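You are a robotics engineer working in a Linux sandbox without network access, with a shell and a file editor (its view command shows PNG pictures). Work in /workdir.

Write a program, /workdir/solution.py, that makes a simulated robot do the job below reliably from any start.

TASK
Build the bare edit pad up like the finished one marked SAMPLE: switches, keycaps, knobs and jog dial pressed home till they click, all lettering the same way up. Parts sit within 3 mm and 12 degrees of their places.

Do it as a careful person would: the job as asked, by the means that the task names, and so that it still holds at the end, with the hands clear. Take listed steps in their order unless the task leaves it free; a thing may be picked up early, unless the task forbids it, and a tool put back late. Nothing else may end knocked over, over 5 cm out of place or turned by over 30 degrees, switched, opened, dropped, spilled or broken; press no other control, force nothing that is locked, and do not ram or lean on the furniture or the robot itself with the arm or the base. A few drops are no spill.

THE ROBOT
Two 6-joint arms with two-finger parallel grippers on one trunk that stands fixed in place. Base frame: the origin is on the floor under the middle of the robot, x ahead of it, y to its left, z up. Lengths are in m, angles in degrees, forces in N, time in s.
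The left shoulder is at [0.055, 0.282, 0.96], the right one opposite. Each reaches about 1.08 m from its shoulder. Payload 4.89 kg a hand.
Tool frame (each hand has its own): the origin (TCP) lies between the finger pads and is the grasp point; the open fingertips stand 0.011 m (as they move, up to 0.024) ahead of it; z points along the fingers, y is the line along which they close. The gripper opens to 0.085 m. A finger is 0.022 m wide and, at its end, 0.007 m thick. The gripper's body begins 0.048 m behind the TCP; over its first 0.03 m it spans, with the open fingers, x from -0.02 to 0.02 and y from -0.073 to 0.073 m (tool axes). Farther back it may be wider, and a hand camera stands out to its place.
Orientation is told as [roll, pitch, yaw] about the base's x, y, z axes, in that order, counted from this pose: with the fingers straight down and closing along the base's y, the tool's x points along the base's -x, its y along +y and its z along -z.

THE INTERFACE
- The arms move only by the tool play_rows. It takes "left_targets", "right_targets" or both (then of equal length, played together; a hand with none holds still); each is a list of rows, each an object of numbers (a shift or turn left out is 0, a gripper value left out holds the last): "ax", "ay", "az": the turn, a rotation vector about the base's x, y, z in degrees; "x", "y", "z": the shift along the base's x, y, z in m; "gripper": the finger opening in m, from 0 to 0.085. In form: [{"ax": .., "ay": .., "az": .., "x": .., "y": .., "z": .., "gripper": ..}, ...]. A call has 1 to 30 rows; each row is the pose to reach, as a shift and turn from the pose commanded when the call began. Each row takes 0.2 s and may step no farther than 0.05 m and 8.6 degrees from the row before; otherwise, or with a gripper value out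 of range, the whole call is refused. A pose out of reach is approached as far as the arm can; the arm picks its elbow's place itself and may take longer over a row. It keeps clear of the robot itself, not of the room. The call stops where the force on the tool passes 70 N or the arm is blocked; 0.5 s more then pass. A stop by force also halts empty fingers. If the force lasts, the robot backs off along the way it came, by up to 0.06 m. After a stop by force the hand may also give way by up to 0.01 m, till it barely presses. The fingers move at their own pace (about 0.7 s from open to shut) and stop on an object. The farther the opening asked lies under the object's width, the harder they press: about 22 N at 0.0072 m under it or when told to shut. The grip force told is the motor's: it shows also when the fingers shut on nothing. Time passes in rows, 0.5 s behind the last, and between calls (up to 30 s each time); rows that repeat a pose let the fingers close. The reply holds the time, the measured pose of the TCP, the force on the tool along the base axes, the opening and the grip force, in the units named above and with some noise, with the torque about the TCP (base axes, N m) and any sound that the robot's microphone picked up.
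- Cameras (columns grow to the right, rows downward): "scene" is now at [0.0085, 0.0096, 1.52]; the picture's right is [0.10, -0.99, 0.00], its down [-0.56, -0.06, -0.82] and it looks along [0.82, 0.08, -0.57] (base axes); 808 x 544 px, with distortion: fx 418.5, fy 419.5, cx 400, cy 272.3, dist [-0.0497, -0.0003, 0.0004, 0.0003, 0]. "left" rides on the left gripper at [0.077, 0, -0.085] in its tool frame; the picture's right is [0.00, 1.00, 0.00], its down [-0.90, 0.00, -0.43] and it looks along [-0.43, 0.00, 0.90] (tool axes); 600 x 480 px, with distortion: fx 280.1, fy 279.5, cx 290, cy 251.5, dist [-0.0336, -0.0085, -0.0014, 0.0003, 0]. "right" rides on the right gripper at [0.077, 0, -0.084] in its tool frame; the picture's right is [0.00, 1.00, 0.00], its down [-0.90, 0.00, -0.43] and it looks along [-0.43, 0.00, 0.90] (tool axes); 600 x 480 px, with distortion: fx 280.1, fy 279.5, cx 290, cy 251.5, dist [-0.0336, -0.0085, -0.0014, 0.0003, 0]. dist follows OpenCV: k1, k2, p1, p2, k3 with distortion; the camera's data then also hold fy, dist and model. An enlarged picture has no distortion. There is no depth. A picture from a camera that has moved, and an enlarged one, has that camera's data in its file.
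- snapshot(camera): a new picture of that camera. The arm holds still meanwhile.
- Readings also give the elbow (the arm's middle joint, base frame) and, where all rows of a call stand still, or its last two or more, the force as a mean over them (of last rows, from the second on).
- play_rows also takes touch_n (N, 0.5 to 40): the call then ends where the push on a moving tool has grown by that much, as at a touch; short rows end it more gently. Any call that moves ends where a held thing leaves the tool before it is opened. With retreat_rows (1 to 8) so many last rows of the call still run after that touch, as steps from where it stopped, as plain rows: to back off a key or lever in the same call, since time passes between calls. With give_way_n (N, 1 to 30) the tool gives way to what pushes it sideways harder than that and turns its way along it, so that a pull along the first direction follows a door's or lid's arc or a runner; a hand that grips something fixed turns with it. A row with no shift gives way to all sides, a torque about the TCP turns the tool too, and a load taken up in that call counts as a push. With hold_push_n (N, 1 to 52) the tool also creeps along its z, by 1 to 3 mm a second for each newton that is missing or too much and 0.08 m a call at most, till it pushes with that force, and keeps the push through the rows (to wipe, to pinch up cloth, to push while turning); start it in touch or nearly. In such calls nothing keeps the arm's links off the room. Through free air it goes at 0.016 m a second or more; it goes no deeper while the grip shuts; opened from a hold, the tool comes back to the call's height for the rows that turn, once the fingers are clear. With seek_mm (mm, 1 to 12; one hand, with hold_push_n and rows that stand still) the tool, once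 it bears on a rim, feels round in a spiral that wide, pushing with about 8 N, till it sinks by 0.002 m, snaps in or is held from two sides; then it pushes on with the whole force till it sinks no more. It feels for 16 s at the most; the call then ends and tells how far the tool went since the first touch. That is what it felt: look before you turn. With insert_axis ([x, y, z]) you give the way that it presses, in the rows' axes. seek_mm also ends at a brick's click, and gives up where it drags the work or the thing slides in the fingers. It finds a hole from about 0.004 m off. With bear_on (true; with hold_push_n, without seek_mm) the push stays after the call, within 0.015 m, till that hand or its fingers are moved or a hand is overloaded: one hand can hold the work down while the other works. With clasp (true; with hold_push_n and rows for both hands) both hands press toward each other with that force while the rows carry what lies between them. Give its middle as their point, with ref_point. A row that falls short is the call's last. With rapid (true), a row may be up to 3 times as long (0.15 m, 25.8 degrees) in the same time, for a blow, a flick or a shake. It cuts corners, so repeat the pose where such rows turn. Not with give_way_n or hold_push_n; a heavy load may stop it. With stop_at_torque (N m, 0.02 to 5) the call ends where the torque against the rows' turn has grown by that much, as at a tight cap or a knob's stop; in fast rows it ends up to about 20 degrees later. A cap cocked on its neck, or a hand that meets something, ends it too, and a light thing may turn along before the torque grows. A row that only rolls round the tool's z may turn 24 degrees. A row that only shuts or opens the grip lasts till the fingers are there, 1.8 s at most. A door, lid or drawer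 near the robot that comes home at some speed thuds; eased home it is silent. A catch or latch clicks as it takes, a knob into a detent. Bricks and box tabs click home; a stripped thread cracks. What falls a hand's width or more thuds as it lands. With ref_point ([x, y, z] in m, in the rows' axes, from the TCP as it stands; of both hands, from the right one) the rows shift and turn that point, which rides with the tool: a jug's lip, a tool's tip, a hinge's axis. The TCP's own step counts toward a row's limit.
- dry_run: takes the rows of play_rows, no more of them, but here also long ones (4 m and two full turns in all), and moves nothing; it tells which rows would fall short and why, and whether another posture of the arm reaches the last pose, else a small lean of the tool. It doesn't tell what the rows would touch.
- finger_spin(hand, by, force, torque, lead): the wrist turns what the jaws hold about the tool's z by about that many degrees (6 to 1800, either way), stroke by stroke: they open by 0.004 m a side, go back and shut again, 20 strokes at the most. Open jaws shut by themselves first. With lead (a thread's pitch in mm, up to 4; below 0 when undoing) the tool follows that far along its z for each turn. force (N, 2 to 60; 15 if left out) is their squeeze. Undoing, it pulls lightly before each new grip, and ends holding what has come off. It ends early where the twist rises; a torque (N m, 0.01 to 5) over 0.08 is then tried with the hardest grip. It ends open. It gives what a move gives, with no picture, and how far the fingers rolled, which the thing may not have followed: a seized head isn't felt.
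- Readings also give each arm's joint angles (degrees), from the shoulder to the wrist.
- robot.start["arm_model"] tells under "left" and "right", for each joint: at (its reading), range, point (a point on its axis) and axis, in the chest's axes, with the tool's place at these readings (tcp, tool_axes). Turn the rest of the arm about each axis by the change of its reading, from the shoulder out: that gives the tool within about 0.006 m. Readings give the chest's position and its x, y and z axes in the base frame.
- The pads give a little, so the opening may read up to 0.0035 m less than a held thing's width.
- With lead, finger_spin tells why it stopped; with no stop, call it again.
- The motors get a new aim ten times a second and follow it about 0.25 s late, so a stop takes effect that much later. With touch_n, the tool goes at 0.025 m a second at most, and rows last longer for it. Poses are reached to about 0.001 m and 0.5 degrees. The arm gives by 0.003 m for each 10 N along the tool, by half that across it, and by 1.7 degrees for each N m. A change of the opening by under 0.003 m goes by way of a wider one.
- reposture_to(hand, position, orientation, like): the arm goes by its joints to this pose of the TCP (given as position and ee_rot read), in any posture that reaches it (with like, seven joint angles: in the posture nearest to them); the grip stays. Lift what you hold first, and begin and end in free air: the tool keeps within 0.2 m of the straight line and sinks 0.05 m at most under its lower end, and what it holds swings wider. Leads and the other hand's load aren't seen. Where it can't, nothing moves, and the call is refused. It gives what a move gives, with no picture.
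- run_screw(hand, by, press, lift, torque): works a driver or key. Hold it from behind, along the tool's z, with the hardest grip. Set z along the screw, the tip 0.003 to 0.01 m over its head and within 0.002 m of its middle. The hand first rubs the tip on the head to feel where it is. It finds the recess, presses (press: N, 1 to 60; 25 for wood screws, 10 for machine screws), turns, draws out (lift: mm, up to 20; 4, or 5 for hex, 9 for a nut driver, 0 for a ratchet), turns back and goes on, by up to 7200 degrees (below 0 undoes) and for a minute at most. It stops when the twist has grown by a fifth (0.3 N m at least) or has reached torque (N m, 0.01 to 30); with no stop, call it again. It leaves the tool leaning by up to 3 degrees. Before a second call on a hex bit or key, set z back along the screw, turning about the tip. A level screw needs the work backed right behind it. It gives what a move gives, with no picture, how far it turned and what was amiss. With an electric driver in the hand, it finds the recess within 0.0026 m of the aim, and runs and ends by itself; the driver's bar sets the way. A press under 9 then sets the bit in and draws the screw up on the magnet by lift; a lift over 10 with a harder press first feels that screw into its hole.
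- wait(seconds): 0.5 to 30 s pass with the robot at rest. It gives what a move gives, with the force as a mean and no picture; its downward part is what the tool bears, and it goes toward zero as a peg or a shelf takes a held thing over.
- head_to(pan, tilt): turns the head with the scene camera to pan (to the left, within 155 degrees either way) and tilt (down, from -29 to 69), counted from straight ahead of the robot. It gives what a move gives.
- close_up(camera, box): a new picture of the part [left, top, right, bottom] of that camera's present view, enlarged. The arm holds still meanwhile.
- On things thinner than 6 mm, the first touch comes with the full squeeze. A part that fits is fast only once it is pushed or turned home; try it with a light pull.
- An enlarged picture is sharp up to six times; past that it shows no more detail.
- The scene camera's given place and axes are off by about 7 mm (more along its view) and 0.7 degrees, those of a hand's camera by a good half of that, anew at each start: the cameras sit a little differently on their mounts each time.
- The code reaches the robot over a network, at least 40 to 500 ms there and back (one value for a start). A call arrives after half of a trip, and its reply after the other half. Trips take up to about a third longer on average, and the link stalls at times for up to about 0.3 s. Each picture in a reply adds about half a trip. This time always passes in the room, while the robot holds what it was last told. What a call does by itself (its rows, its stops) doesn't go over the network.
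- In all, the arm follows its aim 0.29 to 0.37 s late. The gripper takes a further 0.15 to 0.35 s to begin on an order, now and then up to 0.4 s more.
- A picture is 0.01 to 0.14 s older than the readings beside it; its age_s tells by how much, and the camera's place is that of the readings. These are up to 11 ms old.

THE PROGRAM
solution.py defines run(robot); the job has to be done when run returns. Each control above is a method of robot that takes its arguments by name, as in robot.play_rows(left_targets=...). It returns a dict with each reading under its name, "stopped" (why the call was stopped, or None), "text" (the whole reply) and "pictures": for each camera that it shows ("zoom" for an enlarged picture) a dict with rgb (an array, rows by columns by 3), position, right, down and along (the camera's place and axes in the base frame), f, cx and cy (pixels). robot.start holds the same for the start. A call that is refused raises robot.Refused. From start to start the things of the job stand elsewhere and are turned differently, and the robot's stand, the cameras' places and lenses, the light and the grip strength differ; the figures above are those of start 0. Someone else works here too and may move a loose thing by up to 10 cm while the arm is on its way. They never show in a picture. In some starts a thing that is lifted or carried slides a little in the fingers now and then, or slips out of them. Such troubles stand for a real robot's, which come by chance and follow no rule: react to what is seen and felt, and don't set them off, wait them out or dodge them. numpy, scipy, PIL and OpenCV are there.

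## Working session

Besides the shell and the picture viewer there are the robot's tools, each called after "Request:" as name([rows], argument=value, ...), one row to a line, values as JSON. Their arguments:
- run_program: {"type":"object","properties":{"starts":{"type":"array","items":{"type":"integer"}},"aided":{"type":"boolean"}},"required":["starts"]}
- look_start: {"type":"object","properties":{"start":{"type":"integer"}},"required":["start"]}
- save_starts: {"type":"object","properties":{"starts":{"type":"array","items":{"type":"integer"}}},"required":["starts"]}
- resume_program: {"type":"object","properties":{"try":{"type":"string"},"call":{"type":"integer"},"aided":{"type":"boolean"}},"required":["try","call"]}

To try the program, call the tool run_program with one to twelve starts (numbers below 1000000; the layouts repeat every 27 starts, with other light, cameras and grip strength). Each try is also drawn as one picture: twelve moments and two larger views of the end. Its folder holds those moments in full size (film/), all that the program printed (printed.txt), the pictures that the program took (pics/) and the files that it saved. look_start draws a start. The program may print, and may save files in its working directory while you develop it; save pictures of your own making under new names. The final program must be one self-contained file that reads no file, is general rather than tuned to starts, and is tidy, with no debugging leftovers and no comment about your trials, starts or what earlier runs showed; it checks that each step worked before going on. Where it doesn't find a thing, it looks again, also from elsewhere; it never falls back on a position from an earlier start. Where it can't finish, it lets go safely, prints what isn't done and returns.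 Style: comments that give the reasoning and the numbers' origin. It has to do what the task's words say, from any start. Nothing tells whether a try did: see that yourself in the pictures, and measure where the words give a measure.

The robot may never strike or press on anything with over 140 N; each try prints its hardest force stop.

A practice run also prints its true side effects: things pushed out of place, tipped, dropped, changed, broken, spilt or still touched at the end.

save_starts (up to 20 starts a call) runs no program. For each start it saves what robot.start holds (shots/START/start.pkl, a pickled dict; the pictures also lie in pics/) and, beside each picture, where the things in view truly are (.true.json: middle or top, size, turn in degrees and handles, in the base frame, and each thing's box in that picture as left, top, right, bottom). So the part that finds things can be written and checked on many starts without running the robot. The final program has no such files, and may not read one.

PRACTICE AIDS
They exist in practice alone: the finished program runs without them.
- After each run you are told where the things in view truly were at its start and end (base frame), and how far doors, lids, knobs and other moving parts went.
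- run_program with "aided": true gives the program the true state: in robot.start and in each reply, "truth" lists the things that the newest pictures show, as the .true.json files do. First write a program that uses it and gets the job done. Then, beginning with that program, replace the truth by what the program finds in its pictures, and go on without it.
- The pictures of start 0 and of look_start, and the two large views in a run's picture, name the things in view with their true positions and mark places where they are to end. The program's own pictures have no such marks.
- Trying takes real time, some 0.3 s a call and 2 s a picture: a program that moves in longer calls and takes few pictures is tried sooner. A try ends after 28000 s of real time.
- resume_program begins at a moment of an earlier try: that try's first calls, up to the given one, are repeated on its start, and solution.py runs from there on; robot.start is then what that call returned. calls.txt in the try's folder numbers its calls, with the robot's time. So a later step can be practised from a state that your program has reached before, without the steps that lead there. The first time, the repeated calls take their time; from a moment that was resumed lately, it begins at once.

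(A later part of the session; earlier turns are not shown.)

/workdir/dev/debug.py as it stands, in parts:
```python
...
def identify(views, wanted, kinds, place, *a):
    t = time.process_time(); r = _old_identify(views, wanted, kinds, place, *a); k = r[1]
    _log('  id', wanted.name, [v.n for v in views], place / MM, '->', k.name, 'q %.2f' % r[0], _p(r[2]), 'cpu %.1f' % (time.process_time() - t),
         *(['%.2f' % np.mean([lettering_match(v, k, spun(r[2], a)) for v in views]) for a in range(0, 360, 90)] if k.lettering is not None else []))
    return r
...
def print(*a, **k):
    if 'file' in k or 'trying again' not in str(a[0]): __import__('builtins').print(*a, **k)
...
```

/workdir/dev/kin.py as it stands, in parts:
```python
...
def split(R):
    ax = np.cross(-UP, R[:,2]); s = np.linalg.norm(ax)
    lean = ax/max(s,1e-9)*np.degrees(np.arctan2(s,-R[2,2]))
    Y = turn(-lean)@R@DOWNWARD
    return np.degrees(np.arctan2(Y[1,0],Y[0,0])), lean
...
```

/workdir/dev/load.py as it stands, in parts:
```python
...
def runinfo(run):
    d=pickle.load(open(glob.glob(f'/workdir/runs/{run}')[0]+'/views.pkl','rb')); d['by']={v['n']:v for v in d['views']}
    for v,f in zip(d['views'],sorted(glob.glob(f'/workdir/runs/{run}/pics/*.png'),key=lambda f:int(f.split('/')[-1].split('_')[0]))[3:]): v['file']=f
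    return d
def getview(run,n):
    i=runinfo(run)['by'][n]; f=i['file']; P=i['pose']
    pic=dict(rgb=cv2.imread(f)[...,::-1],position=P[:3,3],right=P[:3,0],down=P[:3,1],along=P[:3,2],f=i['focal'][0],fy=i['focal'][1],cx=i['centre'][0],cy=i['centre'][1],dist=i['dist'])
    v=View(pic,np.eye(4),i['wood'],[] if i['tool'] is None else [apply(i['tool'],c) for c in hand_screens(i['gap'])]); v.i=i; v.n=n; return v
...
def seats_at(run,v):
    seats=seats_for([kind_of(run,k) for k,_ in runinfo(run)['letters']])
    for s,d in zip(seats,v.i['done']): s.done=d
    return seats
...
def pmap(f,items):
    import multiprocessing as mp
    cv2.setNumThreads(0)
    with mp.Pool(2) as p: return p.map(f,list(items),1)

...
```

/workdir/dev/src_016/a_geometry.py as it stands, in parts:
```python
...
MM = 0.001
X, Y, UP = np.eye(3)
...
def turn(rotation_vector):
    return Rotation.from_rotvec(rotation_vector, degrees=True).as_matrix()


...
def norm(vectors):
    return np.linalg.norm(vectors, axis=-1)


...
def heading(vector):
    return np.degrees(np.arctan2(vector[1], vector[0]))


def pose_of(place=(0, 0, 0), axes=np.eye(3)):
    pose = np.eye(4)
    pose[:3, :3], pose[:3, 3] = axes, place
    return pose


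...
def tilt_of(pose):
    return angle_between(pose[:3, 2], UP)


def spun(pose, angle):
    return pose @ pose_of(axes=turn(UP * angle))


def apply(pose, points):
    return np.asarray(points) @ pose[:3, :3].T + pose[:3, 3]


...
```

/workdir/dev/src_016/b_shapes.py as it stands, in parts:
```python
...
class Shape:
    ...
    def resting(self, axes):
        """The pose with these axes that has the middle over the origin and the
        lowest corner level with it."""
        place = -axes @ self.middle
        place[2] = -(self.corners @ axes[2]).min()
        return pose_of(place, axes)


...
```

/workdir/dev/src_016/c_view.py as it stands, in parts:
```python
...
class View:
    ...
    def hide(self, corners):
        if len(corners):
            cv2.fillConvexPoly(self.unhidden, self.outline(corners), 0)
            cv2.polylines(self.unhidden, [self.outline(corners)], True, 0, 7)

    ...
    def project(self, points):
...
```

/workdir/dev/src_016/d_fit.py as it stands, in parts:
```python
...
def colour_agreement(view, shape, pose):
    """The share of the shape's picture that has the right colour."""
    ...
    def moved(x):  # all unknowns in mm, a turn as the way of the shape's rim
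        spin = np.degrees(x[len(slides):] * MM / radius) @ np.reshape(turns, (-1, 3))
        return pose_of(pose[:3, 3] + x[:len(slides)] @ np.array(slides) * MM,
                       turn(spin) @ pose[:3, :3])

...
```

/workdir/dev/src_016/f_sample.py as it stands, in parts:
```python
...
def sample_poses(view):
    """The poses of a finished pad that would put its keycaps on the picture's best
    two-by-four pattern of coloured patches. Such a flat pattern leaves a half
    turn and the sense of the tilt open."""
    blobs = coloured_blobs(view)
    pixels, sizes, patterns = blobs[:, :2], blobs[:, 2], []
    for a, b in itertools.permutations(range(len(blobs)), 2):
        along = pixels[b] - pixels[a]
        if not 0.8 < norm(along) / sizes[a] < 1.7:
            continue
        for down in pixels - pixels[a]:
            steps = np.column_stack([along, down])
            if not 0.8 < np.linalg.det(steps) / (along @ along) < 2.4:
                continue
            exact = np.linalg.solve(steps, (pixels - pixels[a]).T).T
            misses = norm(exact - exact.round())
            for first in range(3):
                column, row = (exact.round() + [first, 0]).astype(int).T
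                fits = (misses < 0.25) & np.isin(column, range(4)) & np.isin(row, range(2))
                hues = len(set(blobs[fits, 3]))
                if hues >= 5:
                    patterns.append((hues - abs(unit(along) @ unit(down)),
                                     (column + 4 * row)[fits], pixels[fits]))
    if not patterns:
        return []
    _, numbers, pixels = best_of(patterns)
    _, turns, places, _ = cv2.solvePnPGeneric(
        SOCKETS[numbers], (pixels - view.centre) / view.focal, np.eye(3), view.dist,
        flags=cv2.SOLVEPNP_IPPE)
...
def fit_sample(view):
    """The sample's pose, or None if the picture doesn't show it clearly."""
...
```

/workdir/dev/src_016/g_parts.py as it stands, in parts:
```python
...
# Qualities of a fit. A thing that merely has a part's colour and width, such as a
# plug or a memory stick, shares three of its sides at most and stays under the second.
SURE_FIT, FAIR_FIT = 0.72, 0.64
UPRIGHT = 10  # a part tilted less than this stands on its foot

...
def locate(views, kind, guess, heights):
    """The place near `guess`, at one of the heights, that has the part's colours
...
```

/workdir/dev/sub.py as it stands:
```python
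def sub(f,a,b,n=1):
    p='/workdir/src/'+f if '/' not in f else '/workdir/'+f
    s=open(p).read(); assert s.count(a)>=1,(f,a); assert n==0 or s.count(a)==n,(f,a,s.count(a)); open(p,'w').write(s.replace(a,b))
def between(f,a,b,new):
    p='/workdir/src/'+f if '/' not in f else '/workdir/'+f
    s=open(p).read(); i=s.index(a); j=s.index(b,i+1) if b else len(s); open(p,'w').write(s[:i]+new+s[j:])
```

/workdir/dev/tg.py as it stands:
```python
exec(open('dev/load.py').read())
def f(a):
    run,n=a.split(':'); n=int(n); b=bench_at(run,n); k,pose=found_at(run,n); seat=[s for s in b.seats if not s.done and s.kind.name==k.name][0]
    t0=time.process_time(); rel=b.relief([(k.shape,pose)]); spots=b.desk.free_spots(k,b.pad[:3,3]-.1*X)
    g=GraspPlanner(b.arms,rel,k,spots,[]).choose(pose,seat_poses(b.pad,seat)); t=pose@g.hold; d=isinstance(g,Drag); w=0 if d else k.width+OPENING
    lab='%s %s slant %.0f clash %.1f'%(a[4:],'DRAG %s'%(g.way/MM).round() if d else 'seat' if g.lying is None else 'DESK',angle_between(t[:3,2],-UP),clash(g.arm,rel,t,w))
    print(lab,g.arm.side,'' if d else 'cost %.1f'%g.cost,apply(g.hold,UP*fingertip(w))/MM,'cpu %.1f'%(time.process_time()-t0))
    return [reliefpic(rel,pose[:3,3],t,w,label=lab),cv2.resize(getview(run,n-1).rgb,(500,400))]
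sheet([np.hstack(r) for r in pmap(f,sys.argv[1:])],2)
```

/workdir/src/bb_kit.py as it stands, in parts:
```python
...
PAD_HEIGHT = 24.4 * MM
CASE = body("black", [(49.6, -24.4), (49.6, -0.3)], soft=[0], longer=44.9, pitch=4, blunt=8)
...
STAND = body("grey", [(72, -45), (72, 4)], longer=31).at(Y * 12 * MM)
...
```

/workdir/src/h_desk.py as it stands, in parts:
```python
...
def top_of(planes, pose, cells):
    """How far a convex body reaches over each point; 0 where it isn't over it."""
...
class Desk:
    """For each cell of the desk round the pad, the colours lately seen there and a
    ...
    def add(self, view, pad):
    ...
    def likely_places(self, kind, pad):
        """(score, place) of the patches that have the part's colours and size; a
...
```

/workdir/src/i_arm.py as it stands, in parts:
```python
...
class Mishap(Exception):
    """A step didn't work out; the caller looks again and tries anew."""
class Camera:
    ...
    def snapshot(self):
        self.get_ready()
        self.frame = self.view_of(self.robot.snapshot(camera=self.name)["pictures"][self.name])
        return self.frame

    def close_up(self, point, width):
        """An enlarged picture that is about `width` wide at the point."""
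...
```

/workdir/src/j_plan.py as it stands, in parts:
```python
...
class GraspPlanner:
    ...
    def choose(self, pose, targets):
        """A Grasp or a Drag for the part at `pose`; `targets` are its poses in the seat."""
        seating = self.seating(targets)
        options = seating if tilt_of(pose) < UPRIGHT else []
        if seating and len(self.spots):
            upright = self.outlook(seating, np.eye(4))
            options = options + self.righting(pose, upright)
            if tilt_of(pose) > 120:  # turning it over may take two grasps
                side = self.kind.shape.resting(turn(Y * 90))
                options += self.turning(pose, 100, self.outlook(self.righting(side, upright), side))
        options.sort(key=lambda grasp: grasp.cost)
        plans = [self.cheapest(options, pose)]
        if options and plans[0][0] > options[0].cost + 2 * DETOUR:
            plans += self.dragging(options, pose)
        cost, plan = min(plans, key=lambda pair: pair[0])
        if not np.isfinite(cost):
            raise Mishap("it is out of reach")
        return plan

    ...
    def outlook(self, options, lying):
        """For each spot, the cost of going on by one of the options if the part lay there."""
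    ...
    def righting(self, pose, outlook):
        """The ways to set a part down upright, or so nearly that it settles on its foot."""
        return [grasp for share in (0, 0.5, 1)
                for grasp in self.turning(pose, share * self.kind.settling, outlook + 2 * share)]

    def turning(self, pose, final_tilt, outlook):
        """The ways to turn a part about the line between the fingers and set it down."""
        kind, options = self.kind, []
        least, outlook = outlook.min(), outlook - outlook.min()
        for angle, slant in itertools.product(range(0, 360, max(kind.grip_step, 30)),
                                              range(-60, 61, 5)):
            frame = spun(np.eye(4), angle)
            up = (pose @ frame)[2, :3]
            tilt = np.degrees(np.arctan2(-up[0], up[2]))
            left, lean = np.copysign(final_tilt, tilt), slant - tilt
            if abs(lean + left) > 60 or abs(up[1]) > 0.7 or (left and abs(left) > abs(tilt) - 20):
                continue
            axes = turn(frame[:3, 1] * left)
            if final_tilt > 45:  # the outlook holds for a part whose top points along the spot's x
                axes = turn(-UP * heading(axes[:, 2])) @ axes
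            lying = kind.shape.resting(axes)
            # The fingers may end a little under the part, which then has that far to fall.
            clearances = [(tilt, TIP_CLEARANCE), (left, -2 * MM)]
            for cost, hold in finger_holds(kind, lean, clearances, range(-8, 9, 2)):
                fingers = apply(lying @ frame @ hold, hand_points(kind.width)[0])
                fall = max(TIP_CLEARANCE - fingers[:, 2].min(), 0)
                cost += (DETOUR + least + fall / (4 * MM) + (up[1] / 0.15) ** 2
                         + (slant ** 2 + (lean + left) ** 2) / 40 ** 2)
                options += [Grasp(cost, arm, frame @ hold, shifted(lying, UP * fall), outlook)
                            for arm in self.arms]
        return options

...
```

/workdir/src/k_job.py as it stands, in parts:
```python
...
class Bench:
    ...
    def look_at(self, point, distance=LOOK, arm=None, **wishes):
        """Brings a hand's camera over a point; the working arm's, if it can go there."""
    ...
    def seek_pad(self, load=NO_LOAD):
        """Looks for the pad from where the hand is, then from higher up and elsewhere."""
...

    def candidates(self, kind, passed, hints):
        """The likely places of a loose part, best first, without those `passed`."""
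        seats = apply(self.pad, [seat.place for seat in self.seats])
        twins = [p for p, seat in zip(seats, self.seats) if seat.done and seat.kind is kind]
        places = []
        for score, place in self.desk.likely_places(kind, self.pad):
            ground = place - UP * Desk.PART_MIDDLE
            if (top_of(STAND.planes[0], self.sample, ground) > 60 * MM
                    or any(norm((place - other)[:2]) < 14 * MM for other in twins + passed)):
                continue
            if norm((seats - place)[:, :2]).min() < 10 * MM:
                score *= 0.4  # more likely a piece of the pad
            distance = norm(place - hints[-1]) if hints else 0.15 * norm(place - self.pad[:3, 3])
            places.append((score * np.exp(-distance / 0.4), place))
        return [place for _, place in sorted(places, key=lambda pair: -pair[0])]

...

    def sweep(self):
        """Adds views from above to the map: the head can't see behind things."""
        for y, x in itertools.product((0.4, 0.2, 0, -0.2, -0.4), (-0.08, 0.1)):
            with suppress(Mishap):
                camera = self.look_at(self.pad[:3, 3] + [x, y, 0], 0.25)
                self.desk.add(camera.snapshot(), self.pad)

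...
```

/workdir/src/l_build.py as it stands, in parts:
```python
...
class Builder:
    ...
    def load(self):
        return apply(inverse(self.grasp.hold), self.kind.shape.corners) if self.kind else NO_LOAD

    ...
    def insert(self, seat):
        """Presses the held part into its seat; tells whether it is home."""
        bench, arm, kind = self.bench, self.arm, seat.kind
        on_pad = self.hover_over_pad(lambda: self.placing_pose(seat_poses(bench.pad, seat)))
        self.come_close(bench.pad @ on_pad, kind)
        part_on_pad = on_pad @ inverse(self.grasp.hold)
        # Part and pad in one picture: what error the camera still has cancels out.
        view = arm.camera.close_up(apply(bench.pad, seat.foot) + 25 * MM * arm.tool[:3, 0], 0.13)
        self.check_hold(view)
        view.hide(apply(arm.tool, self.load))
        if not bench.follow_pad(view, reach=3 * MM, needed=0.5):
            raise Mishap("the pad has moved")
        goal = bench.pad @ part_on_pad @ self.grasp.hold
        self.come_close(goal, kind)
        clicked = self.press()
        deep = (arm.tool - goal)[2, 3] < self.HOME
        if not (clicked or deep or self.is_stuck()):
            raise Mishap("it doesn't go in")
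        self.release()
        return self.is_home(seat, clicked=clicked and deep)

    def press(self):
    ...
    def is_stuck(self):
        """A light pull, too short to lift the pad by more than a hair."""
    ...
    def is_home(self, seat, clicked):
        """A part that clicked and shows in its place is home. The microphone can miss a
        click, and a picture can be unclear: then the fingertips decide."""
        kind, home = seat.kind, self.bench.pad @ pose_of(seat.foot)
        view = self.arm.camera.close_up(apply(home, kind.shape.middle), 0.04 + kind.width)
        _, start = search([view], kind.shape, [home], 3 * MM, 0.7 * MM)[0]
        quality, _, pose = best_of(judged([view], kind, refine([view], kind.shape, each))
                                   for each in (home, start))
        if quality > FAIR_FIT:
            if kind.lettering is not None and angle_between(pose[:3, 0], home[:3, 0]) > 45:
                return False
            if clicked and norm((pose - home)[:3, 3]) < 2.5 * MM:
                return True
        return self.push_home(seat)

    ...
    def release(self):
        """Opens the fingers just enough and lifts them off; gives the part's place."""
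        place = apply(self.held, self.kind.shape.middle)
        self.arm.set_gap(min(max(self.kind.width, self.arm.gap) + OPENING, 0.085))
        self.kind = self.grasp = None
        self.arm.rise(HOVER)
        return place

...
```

View /workdir/pics/a.png

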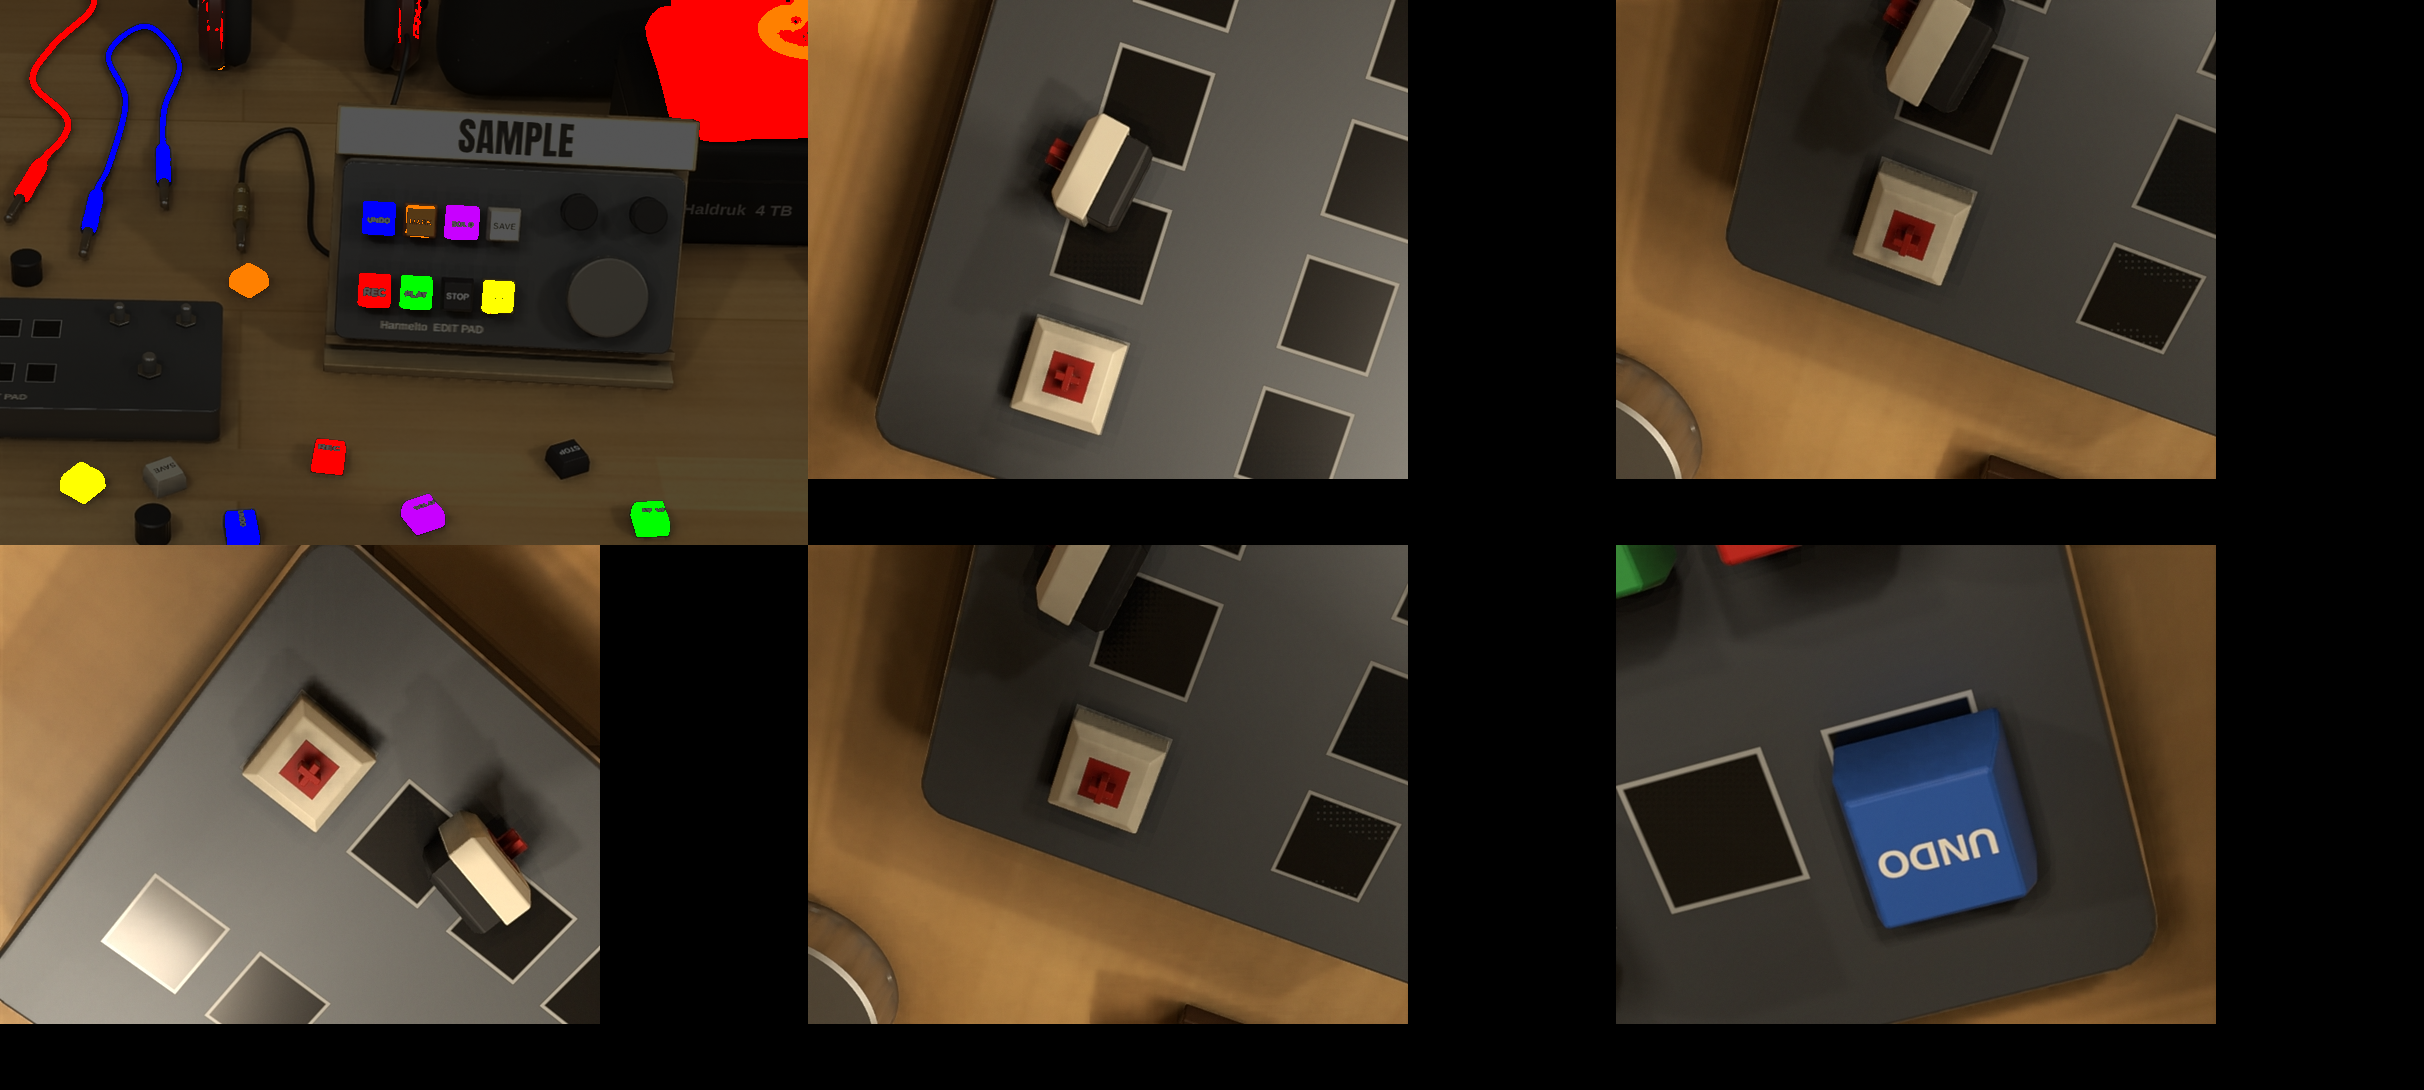

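```bash
cd /workdir && sed -n '/^ 760 /,/^ 809 /p' runs/018_start119/log.txt | grep -v "settle\| pad " | cut -c1-170 | head -24; for r in 13 15; do echo "== $r"; grep -E "MISHAP|False|push_home|Traceback|FORCED|DRAG|DESK|survey|nothing|id .* q 0.[0-6]" runs/018_start$r/log.txt | grep -v "didn't arrive: left" | cut -c1-135; done
```

```text
 760  1084   home switch True 760 q 0.85 [0.  0.3 0. ] yaw 0.1 tilt 0.0
 760  1084 SEAT 6 switch True
 763  1087       truth key switch [875. 128. 807.] -179.0 0
 768  1091   id switch [764, 768] [807.3  11.6 793.6] -> black keycap q 0.86 [807.5   9.3 780.2] yaw 29.9 tilt 0.0 cpu 2.4 0.91 0.06 0.76 0.06
 768  1091   nothing switch [807.3   7.1 788.2]
 772  1098   nothing switch [837.3 409.1 788.2]
 776  1101   nothing switch [783.3 388.1 788.2]
 784  1109   id switch [780, 784] [756.3  55.1 790.6] -> switch q 0.81 [756.7  54.7 780.2] yaw 26.6 tilt 0.0 cpu 2.0
 784  1109   grasp switch left cost 0.0 seat slant 0 lean 0 tip [0.  0.  6.4] stretch 0.681 roll 44 clash 0.0 cpu 0.3
 794  1126   picked switch gap 15.5
 797  1129       truth key switch [876. 103. 842.] 0.0 0
 801  1134     held switch 801 0.82 0.82 [0. 0. 0.] gap 15.5
 805  1140    ! play_rows stopped in row 9 (left hand): it sank and bears again, or is held from ['heard: snap']
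 805  1140   press switch True end [ 0.2 -0.   0. ] : it sank and bears again, or is held from two 
 809  1143   home switch True 809 q 0.87 [-0.2  0.1  0. ] yaw 0.6 tilt 0.0
== 13
  18    13 survey
  54    73 survey
 107   158 FORCED DROP switch [864.6 100.9 833.9]
 128   189   push_home switch True
 162   236   nothing switch [931.5 298.8 787.9]
 183   269 FORCED DROP switch [866.3  56.  834.6]
 204   301   push_home switch True
 212   308   grasp switch left cost 3.1 DESK tilt 0 slant 10 lean 10 tip [-0.  -0.7  3.4] stretch 0.786 roll -20 clash 0.0 cpu 0.3
 295   430   nothing switch [733.5 286.8 787.9]
 334   485   nothing switch [856.5 355.8 787.9]
 342   495   nothing switch [ 733.5 -208.2  787.9]
 346   504   nothing switch [739.5 373.8 787.9]
 418   602   grasp orange keycap right cost 3.0 DESK tilt 0 slant 0 lean 0 tip [ 0.  -0.   1.5] stretch 0.602 roll -3 clash 0.0 cpu 0.4
 510   750   push_home purple keycap True
 546   799     pad 546 False 0.55 moved [0. 0. 0.] 0.00 cpu 0.9
 550   817   push_home white keycap True
 588   867   grasp green keycap right cost 3.0 DESK tilt 0 slant 0 lean 0 tip [-0.  -0.   1.5] stretch 0.635 roll 37 clash 0.0 cpu 0.5
 647   963   push_home green keycap True
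 655   971   nothing black keycap [742.5 373.8 787.9]
 675  1007 FORCED DROP black keycap [814.8  52.4 843.6]
 686  1018   id black keycap [682, 686] [842.2 102.  815.5] -> black keycap q 0.54 [833.4  98.1 791.2] yaw -174.6 tilt 180.0 cpu 5.2 0.
 686  1018   nothing black keycap [824.2  78.  804.3]
 694  1032   id black keycap [690, 694] [839.9  64.9 827.5] -> knob q 0.52 [833.3  73.9 789.2] yaw 0.5 tilt 90.0 cpu 5.6
 694  1032   nothing black keycap [815.9  49.9 884.6]
 702  1046   nothing black keycap [721.5  70.8 787.9]
 710  1056   nothing black keycap [739.5 370.8 787.9]
 718  1067   id black keycap [714, 718] [841.5 123.3 806.5] -> black keycap q 0.55 [829.2 123.7 815.2] yaw 179.2 tilt 120.0 cpu 5.4 0.0
 718  1067   nothing black keycap [847.5 112.8 787.9]
 740  1108 FORCED DROP black keycap [825.1  77.5 846.5]
 751  1120   id black keycap [747, 751] [842.4 103.5 815.5] -> black keycap q 0.56 [833.4  98.6 791.2] yaw -175.3 tilt 180.0 cpu 5.7 0.
 751  1120   nothing black keycap [824.4  78.  804.3]
 759  1134   id black keycap [755, 759] [841.7  95.7 818.5] -> black keycap q 0.53 [831.4  99.2 815.5] yaw -179.5 tilt 92.0 cpu 5.8 -0.
 759  1134   nothing black keycap [825.2  76.2 886.6]
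 767  1148   nothing black keycap [721.5  70.8 787.9]
 775  1159   nothing black keycap [739.5 370.8 787.9]
 816  1224   grasp yellow keycap right DRAG [-55.   0.   0.] slant 30 lean 30 tip [ 8.1  3.1 16.4] stretch 0.773 roll -45 clash 0.1 cpu
 885  1340 FORCED DROP knob [823.1 148.1 847.2]
 892  1348   nothing knob [874.   14.4 804.3]
 900  1357   id knob [896, 900] [838.6 115.3 815.1] -> knob q 0.47 [834.2  96.5 796.4] yaw -176.0 tilt 180.0 cpu 3.6
 900  1357   nothing knob [823.6 148.3 890. ]
 904  1365   nothing knob [742.5 373.8 787.9]
 939  1413   nothing knob [721.5  70.8 787.9]
 949  1437   id knob [944, 949] [1119.  -307.2  791.1] -> black keycap q 0.53 [1119.4 -313.   788.9] yaw -88.5 tilt 92.0 cpu 3.7 -0.06 
 949  1437   nothing knob [1141.5 -337.2  787.9]
 957  1451   id knob [953, 957] [1002.  -335.7  833.1] -> knob q 0.50 [ 990.8 -334.5  828.1] yaw -4.3 tilt 51.6 cpu 3.6
 957  1451   nothing knob [ 994.5 -364.2  787.9]
 966  1471   id knob [962, 966] [1098.   634.8  788.1] -> black keycap q 0.31 [1096.6  622.6  790.1] yaw -52.1 tilt 105.0 cpu 2.9 0.04 
 966  1471   nothing knob [1102.5  634.8  787.9]
 974  1484   id knob [970, 974] [1141.5  589.8  788.1] -> black keycap q 0.40 [1147.6  581.5  788.9] yaw 8.1 tilt 92.0 cpu 2.7 0.06 0.1
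 974  1484   nothing knob [1141.5  589.8  787.9]
 982  1496   id knob [978, 982] [1063.5  598.8  788.1] -> knob q 0.36 [1054.2  601.1  789.2] yaw -10.1 tilt 90.0 cpu 2.7
 982  1496   nothing knob [1063.5  601.8  787.9]
 991  1505 survey
1000  1525   grasp knob left DRAG [ -0. -30.   0.] slant 5 lean 5 tip [ 9.5 -2.8 17.5] stretch 0.665 roll -8 clash 0.0 cpu 0.8
1024  1568   id knob [1020, 1024] [802.4 164.1 794.1] -> knob q 0.64 [803.  171.3 789.2] yaw -90.6 tilt 90.0 cpu 4.1
1040  1592   id knob [1036, 1040] [839.5 111.5 824.1] -> knob q 0.41 [835.3 126.3 824.6] yaw -89.1 tilt 90.0 cpu 3.6
1040  1592   nothing knob [844.  113.  787.9]
1048  1605   id knob [1044, 1048] [1010.5  591.5  788.1] -> knob q 0.40 [998.7 584.  789.2] yaw 5.7 tilt 90.0 cpu 2.4
1048  1605   nothing knob [1015.   593.   787.9]
1056  1616   id knob [1052, 1056] [1015.   480.5  833.1] -> knob q 0.53 [1020.9  470.2  789.1] yaw -36.7 tilt 85.1 cpu 3.5
1056  1616   nothing knob [1009.   494.   787.9]
1056  1616   grasp knob left cost 7.6 DESK tilt 24 slant 10 lean 80 tip [-6.   0.   8.8] stretch 0.696 roll 101 clash 0.6 cpu 0.5
1090  1679 FORCED DROP knob [777.9  58.8 837.6]
1102  1693   nothing knob [872.5 -24.2 804.3]
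1121  1728 FORCED DROP knob [786.5  39.5 838.1]
1133  1742   nothing knob [873.8 -24.2 804.3]
1141  1756   id knob [1137, 1141] [806.1  66.5 824.1] -> knob q 0.50 [816.9  73.8 789.2] yaw 90.0 tilt 90.0 cpu 3.7
1141  1756   nothing knob [786.6  39.5 881. ]
== 15
  18    11 survey
  54    69 survey
 139   186 MISHAP the arm didn't arrive: stopped in row 1 (left hand): the held thing left the tool; the commanded pose is now the meas
 151   198   nothing switch [915.1 128.1 804.4]
 155   209   nothing switch [961.5 231.7 854.8]
 163   217   grasp switch left cost 4.8 DESK tilt 0 slant 25 lean 25 tip [-0.  -2.9  6.1] stretch 0.777 roll -35 clash 1.5 cpu 0.3
 222   308 MISHAP it slipped as it was lifted
 244   339 MISHAP the fingers didn't close on its sides
 309   430   nothing switch [835.  -41.2 788. ]
 329   459 FORCED DROP switch [868.6 330.2 841.2]
 341   470   nothing switch [874.9 150.8 804.4]
 345   483   nothing switch [868.6 330.2 883.4]
 395   554 FORCED DROP switch [879.  259.8 833.8]
 406   564   id switch [402, 406] [917.  130.7 796.4] -> switch q 0.68 [913.7 128.2 804.6] yaw -1.2 tilt 0.0 cpu 6.7
 415   580   grasp switch left DRAG [26. 15.  0.] slant 5 lean 93 tip [-8.7 -8.5 12.8] stretch 0.714 roll 30 clash 0.0 cpu 0.5
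 458   648   nothing switch [916.  279.8 788. ]
 466   657   nothing switch [ 823.  -254.2  788. ]
 470   666   nothing switch [805.  465.8 788. ]
 479   682   nothing switch [ 955.  -311.2  788. ]
 488   696   grasp switch left cost 6.7 DESK tilt 22 slant 35 lean 55 tip [-0.   0.   5.2] stretch 0.773 roll 21 clash 0.2 cpu 0.3
 539   777   grasp blue keycap right cost 3.2 DESK tilt 0 slant 0 lean 0 tip [ 0.  -0.   1.5] stretch 0.788 roll 55 clash 0.0 cpu 0.3
 549   794 MISHAP the arm didn't arrive: stopped in row 8 (right hand): the held thing left the tool; the commanded pose is now the mea
 560   808   grasp blue keycap right cost 3.2 DESK tilt 0 slant 0 lean 0 tip [ 0.  -0.   1.5] stretch 0.786 roll 55 clash 0.0 cpu 0.3
 585   855 MISHAP it is no longer where it was
 590   859   nothing blue keycap [810.5 -50.4 785.7]
 595   869   nothing blue keycap [ 943.  -308.2  788. ]
 603   878   grasp blue keycap right DRAG [-47.6  27.5   0. ] slant 5 lean 5 tip [ 5.2 -8.5 12.2] stretch 0.788 roll -15 clash 2.1 cpu 
 652   956   grasp orange keycap left cost 15.3 DESK tilt 0 slant 40 lean 40 tip [-0.  -2.9  8.6] stretch 0.753 roll -10 clash 3.9 cpu 
 729  1067   id white keycap [725, 729] [1034.5  336.8  788.7] -> white keycap q 0.64 [1030.6  342.5  791.3] yaw -128.2 tilt 180.0 cpu 
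 737  1077   id white keycap [733, 737] [1022.5  270.8  785.7] -> white keycap q 0.45 [1019.9  271.6  792.5] yaw -161.3 tilt 155.0 cpu 
 737  1077   nothing white keycap [1027.   261.8  788. ]
 804  1175   grasp green keycap right cost 3.0 DESK tilt 0 slant 0 lean 0 tip [ 0.  -0.   1.5] stretch 0.732 roll -14 clash 0.0 cpu 0.3
 827  1212   grasp green keycap right cost 3.0 DESK tilt 0 slant 0 lean 0 tip [0.  0.  1.5] stretch 0.733 roll 73 clash 0.0 cpu 0.3
 881  1287   nothing black keycap [952.  357.8 788. ]
 889  1295   nothing black keycap [811.  462.8 788. ]
 897  1306   grasp black keycap right cost 3.0 DESK tilt 0 slant 0 lean 0 tip [-0.  -0.   1.5] stretch 0.675 roll 40 clash 0.0 cpu 0.3
 914  1337 FORCED DROP black keycap [811.  -50.  814.7]
 921  1344   nothing black keycap [ 822.4 -251.5  785.7]
 925  1348   nothing black keycap [810.7 -49.3 855.5]
 980  1428 FORCED DROP yellow keycap [942.8 124.5 837.4]
 987  1436   nothing yellow keycap [874.6 104.9 804.4]
 991  1439   nothing yellow keycap [942.8 124.6 877.4]
 999  1446   grasp yellow keycap left cost 8.9 DESK tilt 0 slant 10 lean 10 tip [0.  6.  3.4] stretch 0.790 roll 11 clash 1.6 cpu 0.4
1009  1466 FORCED DROP yellow keycap [931.6 237.6 814.2]
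1016  1475   nothing yellow keycap [959.9 171.6 785.7]
1036  1505 FORCED DROP yellow keycap [873.7 104.3 846.6]
1059  1537   push_home yellow keycap True
1093  1584   nothing knob [952.  357.8 788. ]
```

```bash
cd /workdir && export OMP_NUM_THREADS=1 && grep -E "^ 58[0-9] " runs/018_start119/log.txt | cut -c1-170; python - <<'E'
exec(open('dev/load.py').read())
C=[]
for f in sorted(glob.glob('runs/01[68]*/log.txt')):
    run=f.split('/')[-2]
    for m in re.finditer(r' home (.*?) (True|False) (\d+) q ([-\d.]+)',open(f).read()): C.append((run,m[1],m[2],int(m[3]),float(m[4])))
def f(c):
    run,name,ok,n,q=c; v=getview(run,n); seats=[s for s in seats_at(run,v) if s.kind.name==name]
    s=min(seats,key=lambda s:norm(v.project(apply(v.i['pad'],s.foot+s.kind.shape.middle))-v.size/2))
    return c+(colour_agreement(v,s.kind.shape,v.i['pad']@pose_of(s.foot)),)
R=pmap(f,C)
for name in sorted({r[1] for r in R}):
    rs=sorted([r for r in R if r[1]==name and r[2]=='True'],key=lambda r:r[5])
    print(name,len(rs),'colour',[(r[0][9:],r[3],round(float(r[5]),2)) for r in rs[:3]],'q',sorted(r[4] for r in rs)[:4])
E
```

```text
 584   826   id switch [580, 584] [910.9 173.8 811.6] -> switch q 0.79 [918.6 174.  804. ] yaw 179.9 tilt 25.0 cpu 7.3
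 584   826   grasp switch left cost 4.3 DESK tilt 0 slant 5 lean 20 tip [ 0.  -0.   1.8] stretch 0.767 roll 7 clash 0.0 cpu 0.3
 589   842     settle [-0.9  1.3  0.4] -> [-0.3  0.4 -0.3] 1 rot [ 0.3  0.2 -0.1]
black keycap 27 colour [('119', 3335, 0.18), ('114', 886, 0.42), ('3', 844, 0.47)] q [0.67, 0.74, 0.76, 0.84]
blue keycap 26 colour [('119', 1719, 0.7), ('119', 1352, 0.78), ('119', 1011, 0.79)] q [0.81, 0.84, 0.85, 0.85]
green keycap 31 colour [('119', 2246, 0.72), ('3', 841, 0.79), ('13', 1225, 0.83)] q [0.62, 0.76, 0.78, 0.82]
jog dial 31 colour [('119', 2796, 0.2), ('119', 2261, 0.44), ('119', 3347, 0.45)] q [0.68, 0.75, 0.78, 0.81]
knob 62 colour [('119', 972, 0.84), ('116', 788, 0.91), ('113', 878, 0.92)] q [0.63, 0.64, 0.67, 0.68]
orange keycap 30 colour [('117', 488, 0.66), ('119', 3320, 0.76), ('119', 1722, 0.76)] q [0.71, 0.78, 0.88, 0.88]
purple keycap 31 colour [('13', 1216, 0.78), ('119', 1358, 0.79), ('119', 1725, 0.79)] q [0.59, 0.63, 0.65, 0.66]
red keycap 31 colour [('119', 1023, 0.78), ('13', 1222, 0.85), ('2', 771, 0.87)] q [0.8, 0.87, 0.9, 0.91]
switch 107 colour [('119', 1532, 0.03), ('119', 2222, 0.03), ('119', 2758, 0.06)] q [0.26, 0.29, 0.31, 0.34]
white keycap 31 colour [('117', 584, 0.4), ('13', 542, 0.4), ('2', 511, 0.52)] q [0.61, 0.81, 0.87, 0.87]
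yellow keycap 29 colour [('119', 3338, 0.74), ('119', 2252, 0.76), ('3', 847, 0.79)] q [0.75, 0.76, 0.76, 0.81]
```

```bash
cd /workdir && export OMP_NUM_THREADS=1 && python - <<'E'
exec(open('dev/sub.py').read())
# sample pattern
sub('f_sample.py','''        for down in pixels - pixels[a]:
            steps = np.column_stack([along, down])
''','''        for offset in pixels - pixels[a]:
            down = offset - round(offset @ along / (along @ along)) * along
            steps = np.column_stack([along, down])
''')
sub('f_sample.py','if hues >= 5:','if hues >= 4 and len(set(row[fits])) == 2:  # glare may bleach a keycap or two')
# fitted parts are not loose ones
between('k_job.py','    def candidates(','    def sweep(','''    def fitted(self, kind):
        """The poses of the parts of a kind that are home."""
        return [self.pad @ pose_of(seat.foot)
                for seat in self.seats if seat.done and seat.kind is kind]

    def candidates(self, kind, passed, hints):
        """The likely places of a loose part, best first, without those `passed`."""
        seats = apply(self.pad, [seat.place for seat in self.seats])
        passed = passed + [home[:3, 3] for home in self.fitted(kind)]
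        places = []
        for score, place in self.desk.likely_places(kind, self.pad):
            ground = place - UP * Desk.PART_MIDDLE
            if (top_of(STAND.planes[0], self.sample, ground) > 60 * MM
                    or any(norm((place - other)[:2]) < 14 * MM for other in passed)):
                continue
            if norm((seats - place)[:, :2]).min() < 10 * MM:
                score *= 0.4  # more likely a piece of the pad
            distance = norm(place - hints[-1]) if hints else 0.15 * norm(place - self.pad[:3, 3])
            places.append((score * np.exp(-distance / 0.4), place))
        return [place for _, place in sorted(places, key=lambda pair: -pair[0])]

    def examine(self, kind, place):
        """Looks at a place from two sides; gives (quality, pose) of a loose part of
        this kind there."""
        views, heights = [], self.desk.height + kind.shape.middle[2] + np.arange(0, 46, 3) * MM
        on_pad = top_of(CASE.planes[0], self.pad, place * [1, 1, 0]) > 0
        place = np.r_[place[:2], heights[0] + on_pad * PAD_HEIGHT]
        for _ in range(2):
            camera = self.look_at(place, other_eyes=[view.eye for view in views],
                                  arm=self.arm if views else None)
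            self.desk.add(camera.snapshot(), self.pad)
            views.append(camera.close_up(place, 0.07 + 1.6 * kind.width))
            for home in self.fitted(kind):
                views[-1].hide(apply(home, kind.shape.corners))
            score, place = locate(views, kind, place, heights if views[1:] else [place[2]])
            if score < 0.2:
                return 0, None
        quality, seen, pose = identify(views, kind, {seat.kind for seat in self.seats}, place,
                                       self.desk.height, self.desk.height + on_pad * PAD_HEIGHT)
        if seen is not kind or quality < FAIR_FIT:
            return 0, None
        if pose[2, 3] > self.desk.height + PAD_HEIGHT / 2:
            # So high up, it may be the sample's, or a fitted one on a pad that has been moved.
            self.seek_pad()
            middle = apply(pose, kind.shape.middle)
            homes = self.fitted(kind) + [self.sample @ pose_of(seat.foot) for seat in self.seats]
            if any(norm(apply(home, kind.shape.middle) - middle) < 0.7 * kind.width
                   for home in homes):
                return 0, None
        if kind.grip_step < 90 and tilt_of(pose) > UPRIGHT:
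            pose = spun(pose, heading(pose[2, :2]))  # a round part: so that its y is level
        return quality, pose

''')
sub('g_parts.py','''# plug or a memory stick, shares three of its sides at most and stays under the second.
SURE_FIT, FAIR_FIT = 0.72, 0.64''','''# plug or a memory stick, shares three of its sides at most and stays under the second.
# A part that is there stays over the third, even in glare.
SURE_FIT, FAIR_FIT, POOR_FIT = 0.72, 0.64, 0.46''')
sub('l_build.py','''        if quality > FAIR_FIT:
            if kind.lettering''','''        if quality < POOR_FIT:
            return False
        if quality > FAIR_FIT:
            if kind.lettering''')
sub('l_build.py','''        deep = (arm.tool - goal)[2, 3] < self.HOME
        if not (clicked or deep or self.is_stuck()):
            raise Mishap("it doesn't go in")
        self.release()
        return self.is_home(seat, clicked=clicked and deep)
''','''        level = abs((arm.tool - goal)[2, 3]) < self.HOME
        if not (clicked or level or self.is_stuck()):
            raise Mishap("it doesn't catch in its seat")
        self.release()
        return self.is_home(seat, clicked=clicked and level)
''')
sub('j_plan.py','''            if tilt_of(pose) > 120:  # turning it over may take two grasps
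                side = self.kind.shape.resting(turn(Y * 90))
                options += self.turning(pose, 100, self.outlook(self.righting(side, upright), side))
''','''            if tilt_of(pose) > 60:  # it may have to be laid on its side elsewhere first
                side = self.kind.shape.resting(turn(Y * 90))
                options += self.turning(pose, min(tilt_of(pose), 100),
                                        self.outlook(self.righting(side, upright), side))
''')
sub('j_plan.py','or (left and abs(left) > abs(tilt) - 20):','or abs(left) > abs(tilt) + 3:')
E
dev/build.sh dev/debug.py; python - <<'E'
exec(open('dev/load.py').read())
def f(run):
    out=[]
    ns=[v['n'] for v in runinfo(run)['views'] if v['name']=='scene' and not v['dist'].any() and v['wood'] is not None][:14]
    for n in ns:
        v=getview(run,n); ps=sample_poses(v); p=fit_sample(v)
        out.append('-' if not ps else 'x' if p is None else 'ok' if norm((p-(runinfo(run)['sample'] if runinfo(run)['sample'] is not None else p))[:3,3])<.03 else 'BAD')
    return run,' '.join(out)
for r in pmap(f,[x.split('/')[-1] for x in sorted(glob.glob('runs/01[568]*'))]): print(*r)
E
python dev/tg.py 018_start119:436 018_start119:452 018_start15:415 018_start13:816 018_start15:603 018_start13:1000 018_start15:652 018_start119:856
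```

```text
2179 solution.py
015_start0 x ok ok x ok - - x x ok - -
015_start10 x ok ok x ok - - x x ok - -
015_start16 x ok ok x ok - - x x ok - -
015_start19 - ok ok ok x ok - - x x ok - -
015_start2 - ok ok ok x ok - - x x ok - -
015_start3 x ok ok x ok - - x x ok - -
015_start4 - ok ok ok x ok - - x x ok - - x
016_start109 x ok ok ok x ok - - x x ok - -
016_start113 - ok ok ok x ok - - x x ok - -
016_start114 - ok ok ok x ok - - x x ok - -
016_start115 x ok ok ok x ok - - x x ok - -
016_start116 x ok ok - ok - - x - ok - -
016_start117 - ok ok ok x ok - - x x ok - -
016_start119 - ok ok ok x ok - - x x ok - -
016_start120 x ok ok - ok - - x - ok - -
016_start2 - ok ok ok x ok - - x x ok - -
016_start3 x ok ok x ok - - x x ok - -
018_start119 - ok ok ok x ok - - x ok x ok - -
018_start13 - ok ok ok x ok - - x ok x ok - -
018_start14 - ok ok - - - - - - - ok ok - -
018_start15 x ok ok ok x ok - - x ok x ok - -
start119:436 DESK slant 10 clash 0.0 left cost 10.3 [4.19 0.   8.24] cpu 0.5
start13:816 DRAG [-55.   0.   0.] slant 30 clash 0.3 right  [ 8.1   3.06 16.3 ] cpu 0.5
start15:652 DESK slant 40 clash 3.9 left cost 15.3 [-0.   -2.71  8.8 ] cpu 0.3
start119:452 DESK slant 10 clash 0.0 left cost 10.3 [4.13 0.   8.32] cpu 0.5
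start15:415 DRAG [26. 15.  0.] slant 5 clash 0.0 left  [-8.67 -8.51 12.8 ] cpu 0.8
start15:603 DRAG [-48.  27.   0.] slant 5 clash 2.1 right  [ 5.2  -8.5  12.17] cpu 0.4
start119:856 DRAG [ 0. 30.  0.] slant 5 clash 0.0 left  [-8.2  -5.66 -0.87] cpu 0.5multiprocessing.pool.RemoteTraceback: 
"""
Traceback (most recent call last):
  File "/workdir/dev/tg.py", line 3, in f
    run,n=a.split(':'); n=int(n); b=bench_at(run,n); k,pose=found_at(run,n); seat=[s for s in b.seats if not s.done and s.kind.name==k.name][0]
                                                            ~~~~~~~~^^^^^^^
  File "<string>", line 89, in found_at
TypeError: 'NoneType' object is not subscriptable
"""

The above exception was the direct cause of the following exception:

Traceback (most recent call last):
  File "/workdir/dev/tg.py", line 9, in <module>
    sheet([np.hstack(r) for r in pmap(f,sys.argv[1:])],2)
                                 ~~~~^^^^^^^^^^^^^^^^
  File "<string>", line 62, in pmap
TypeError: 'NoneType' object is not subscriptable
```

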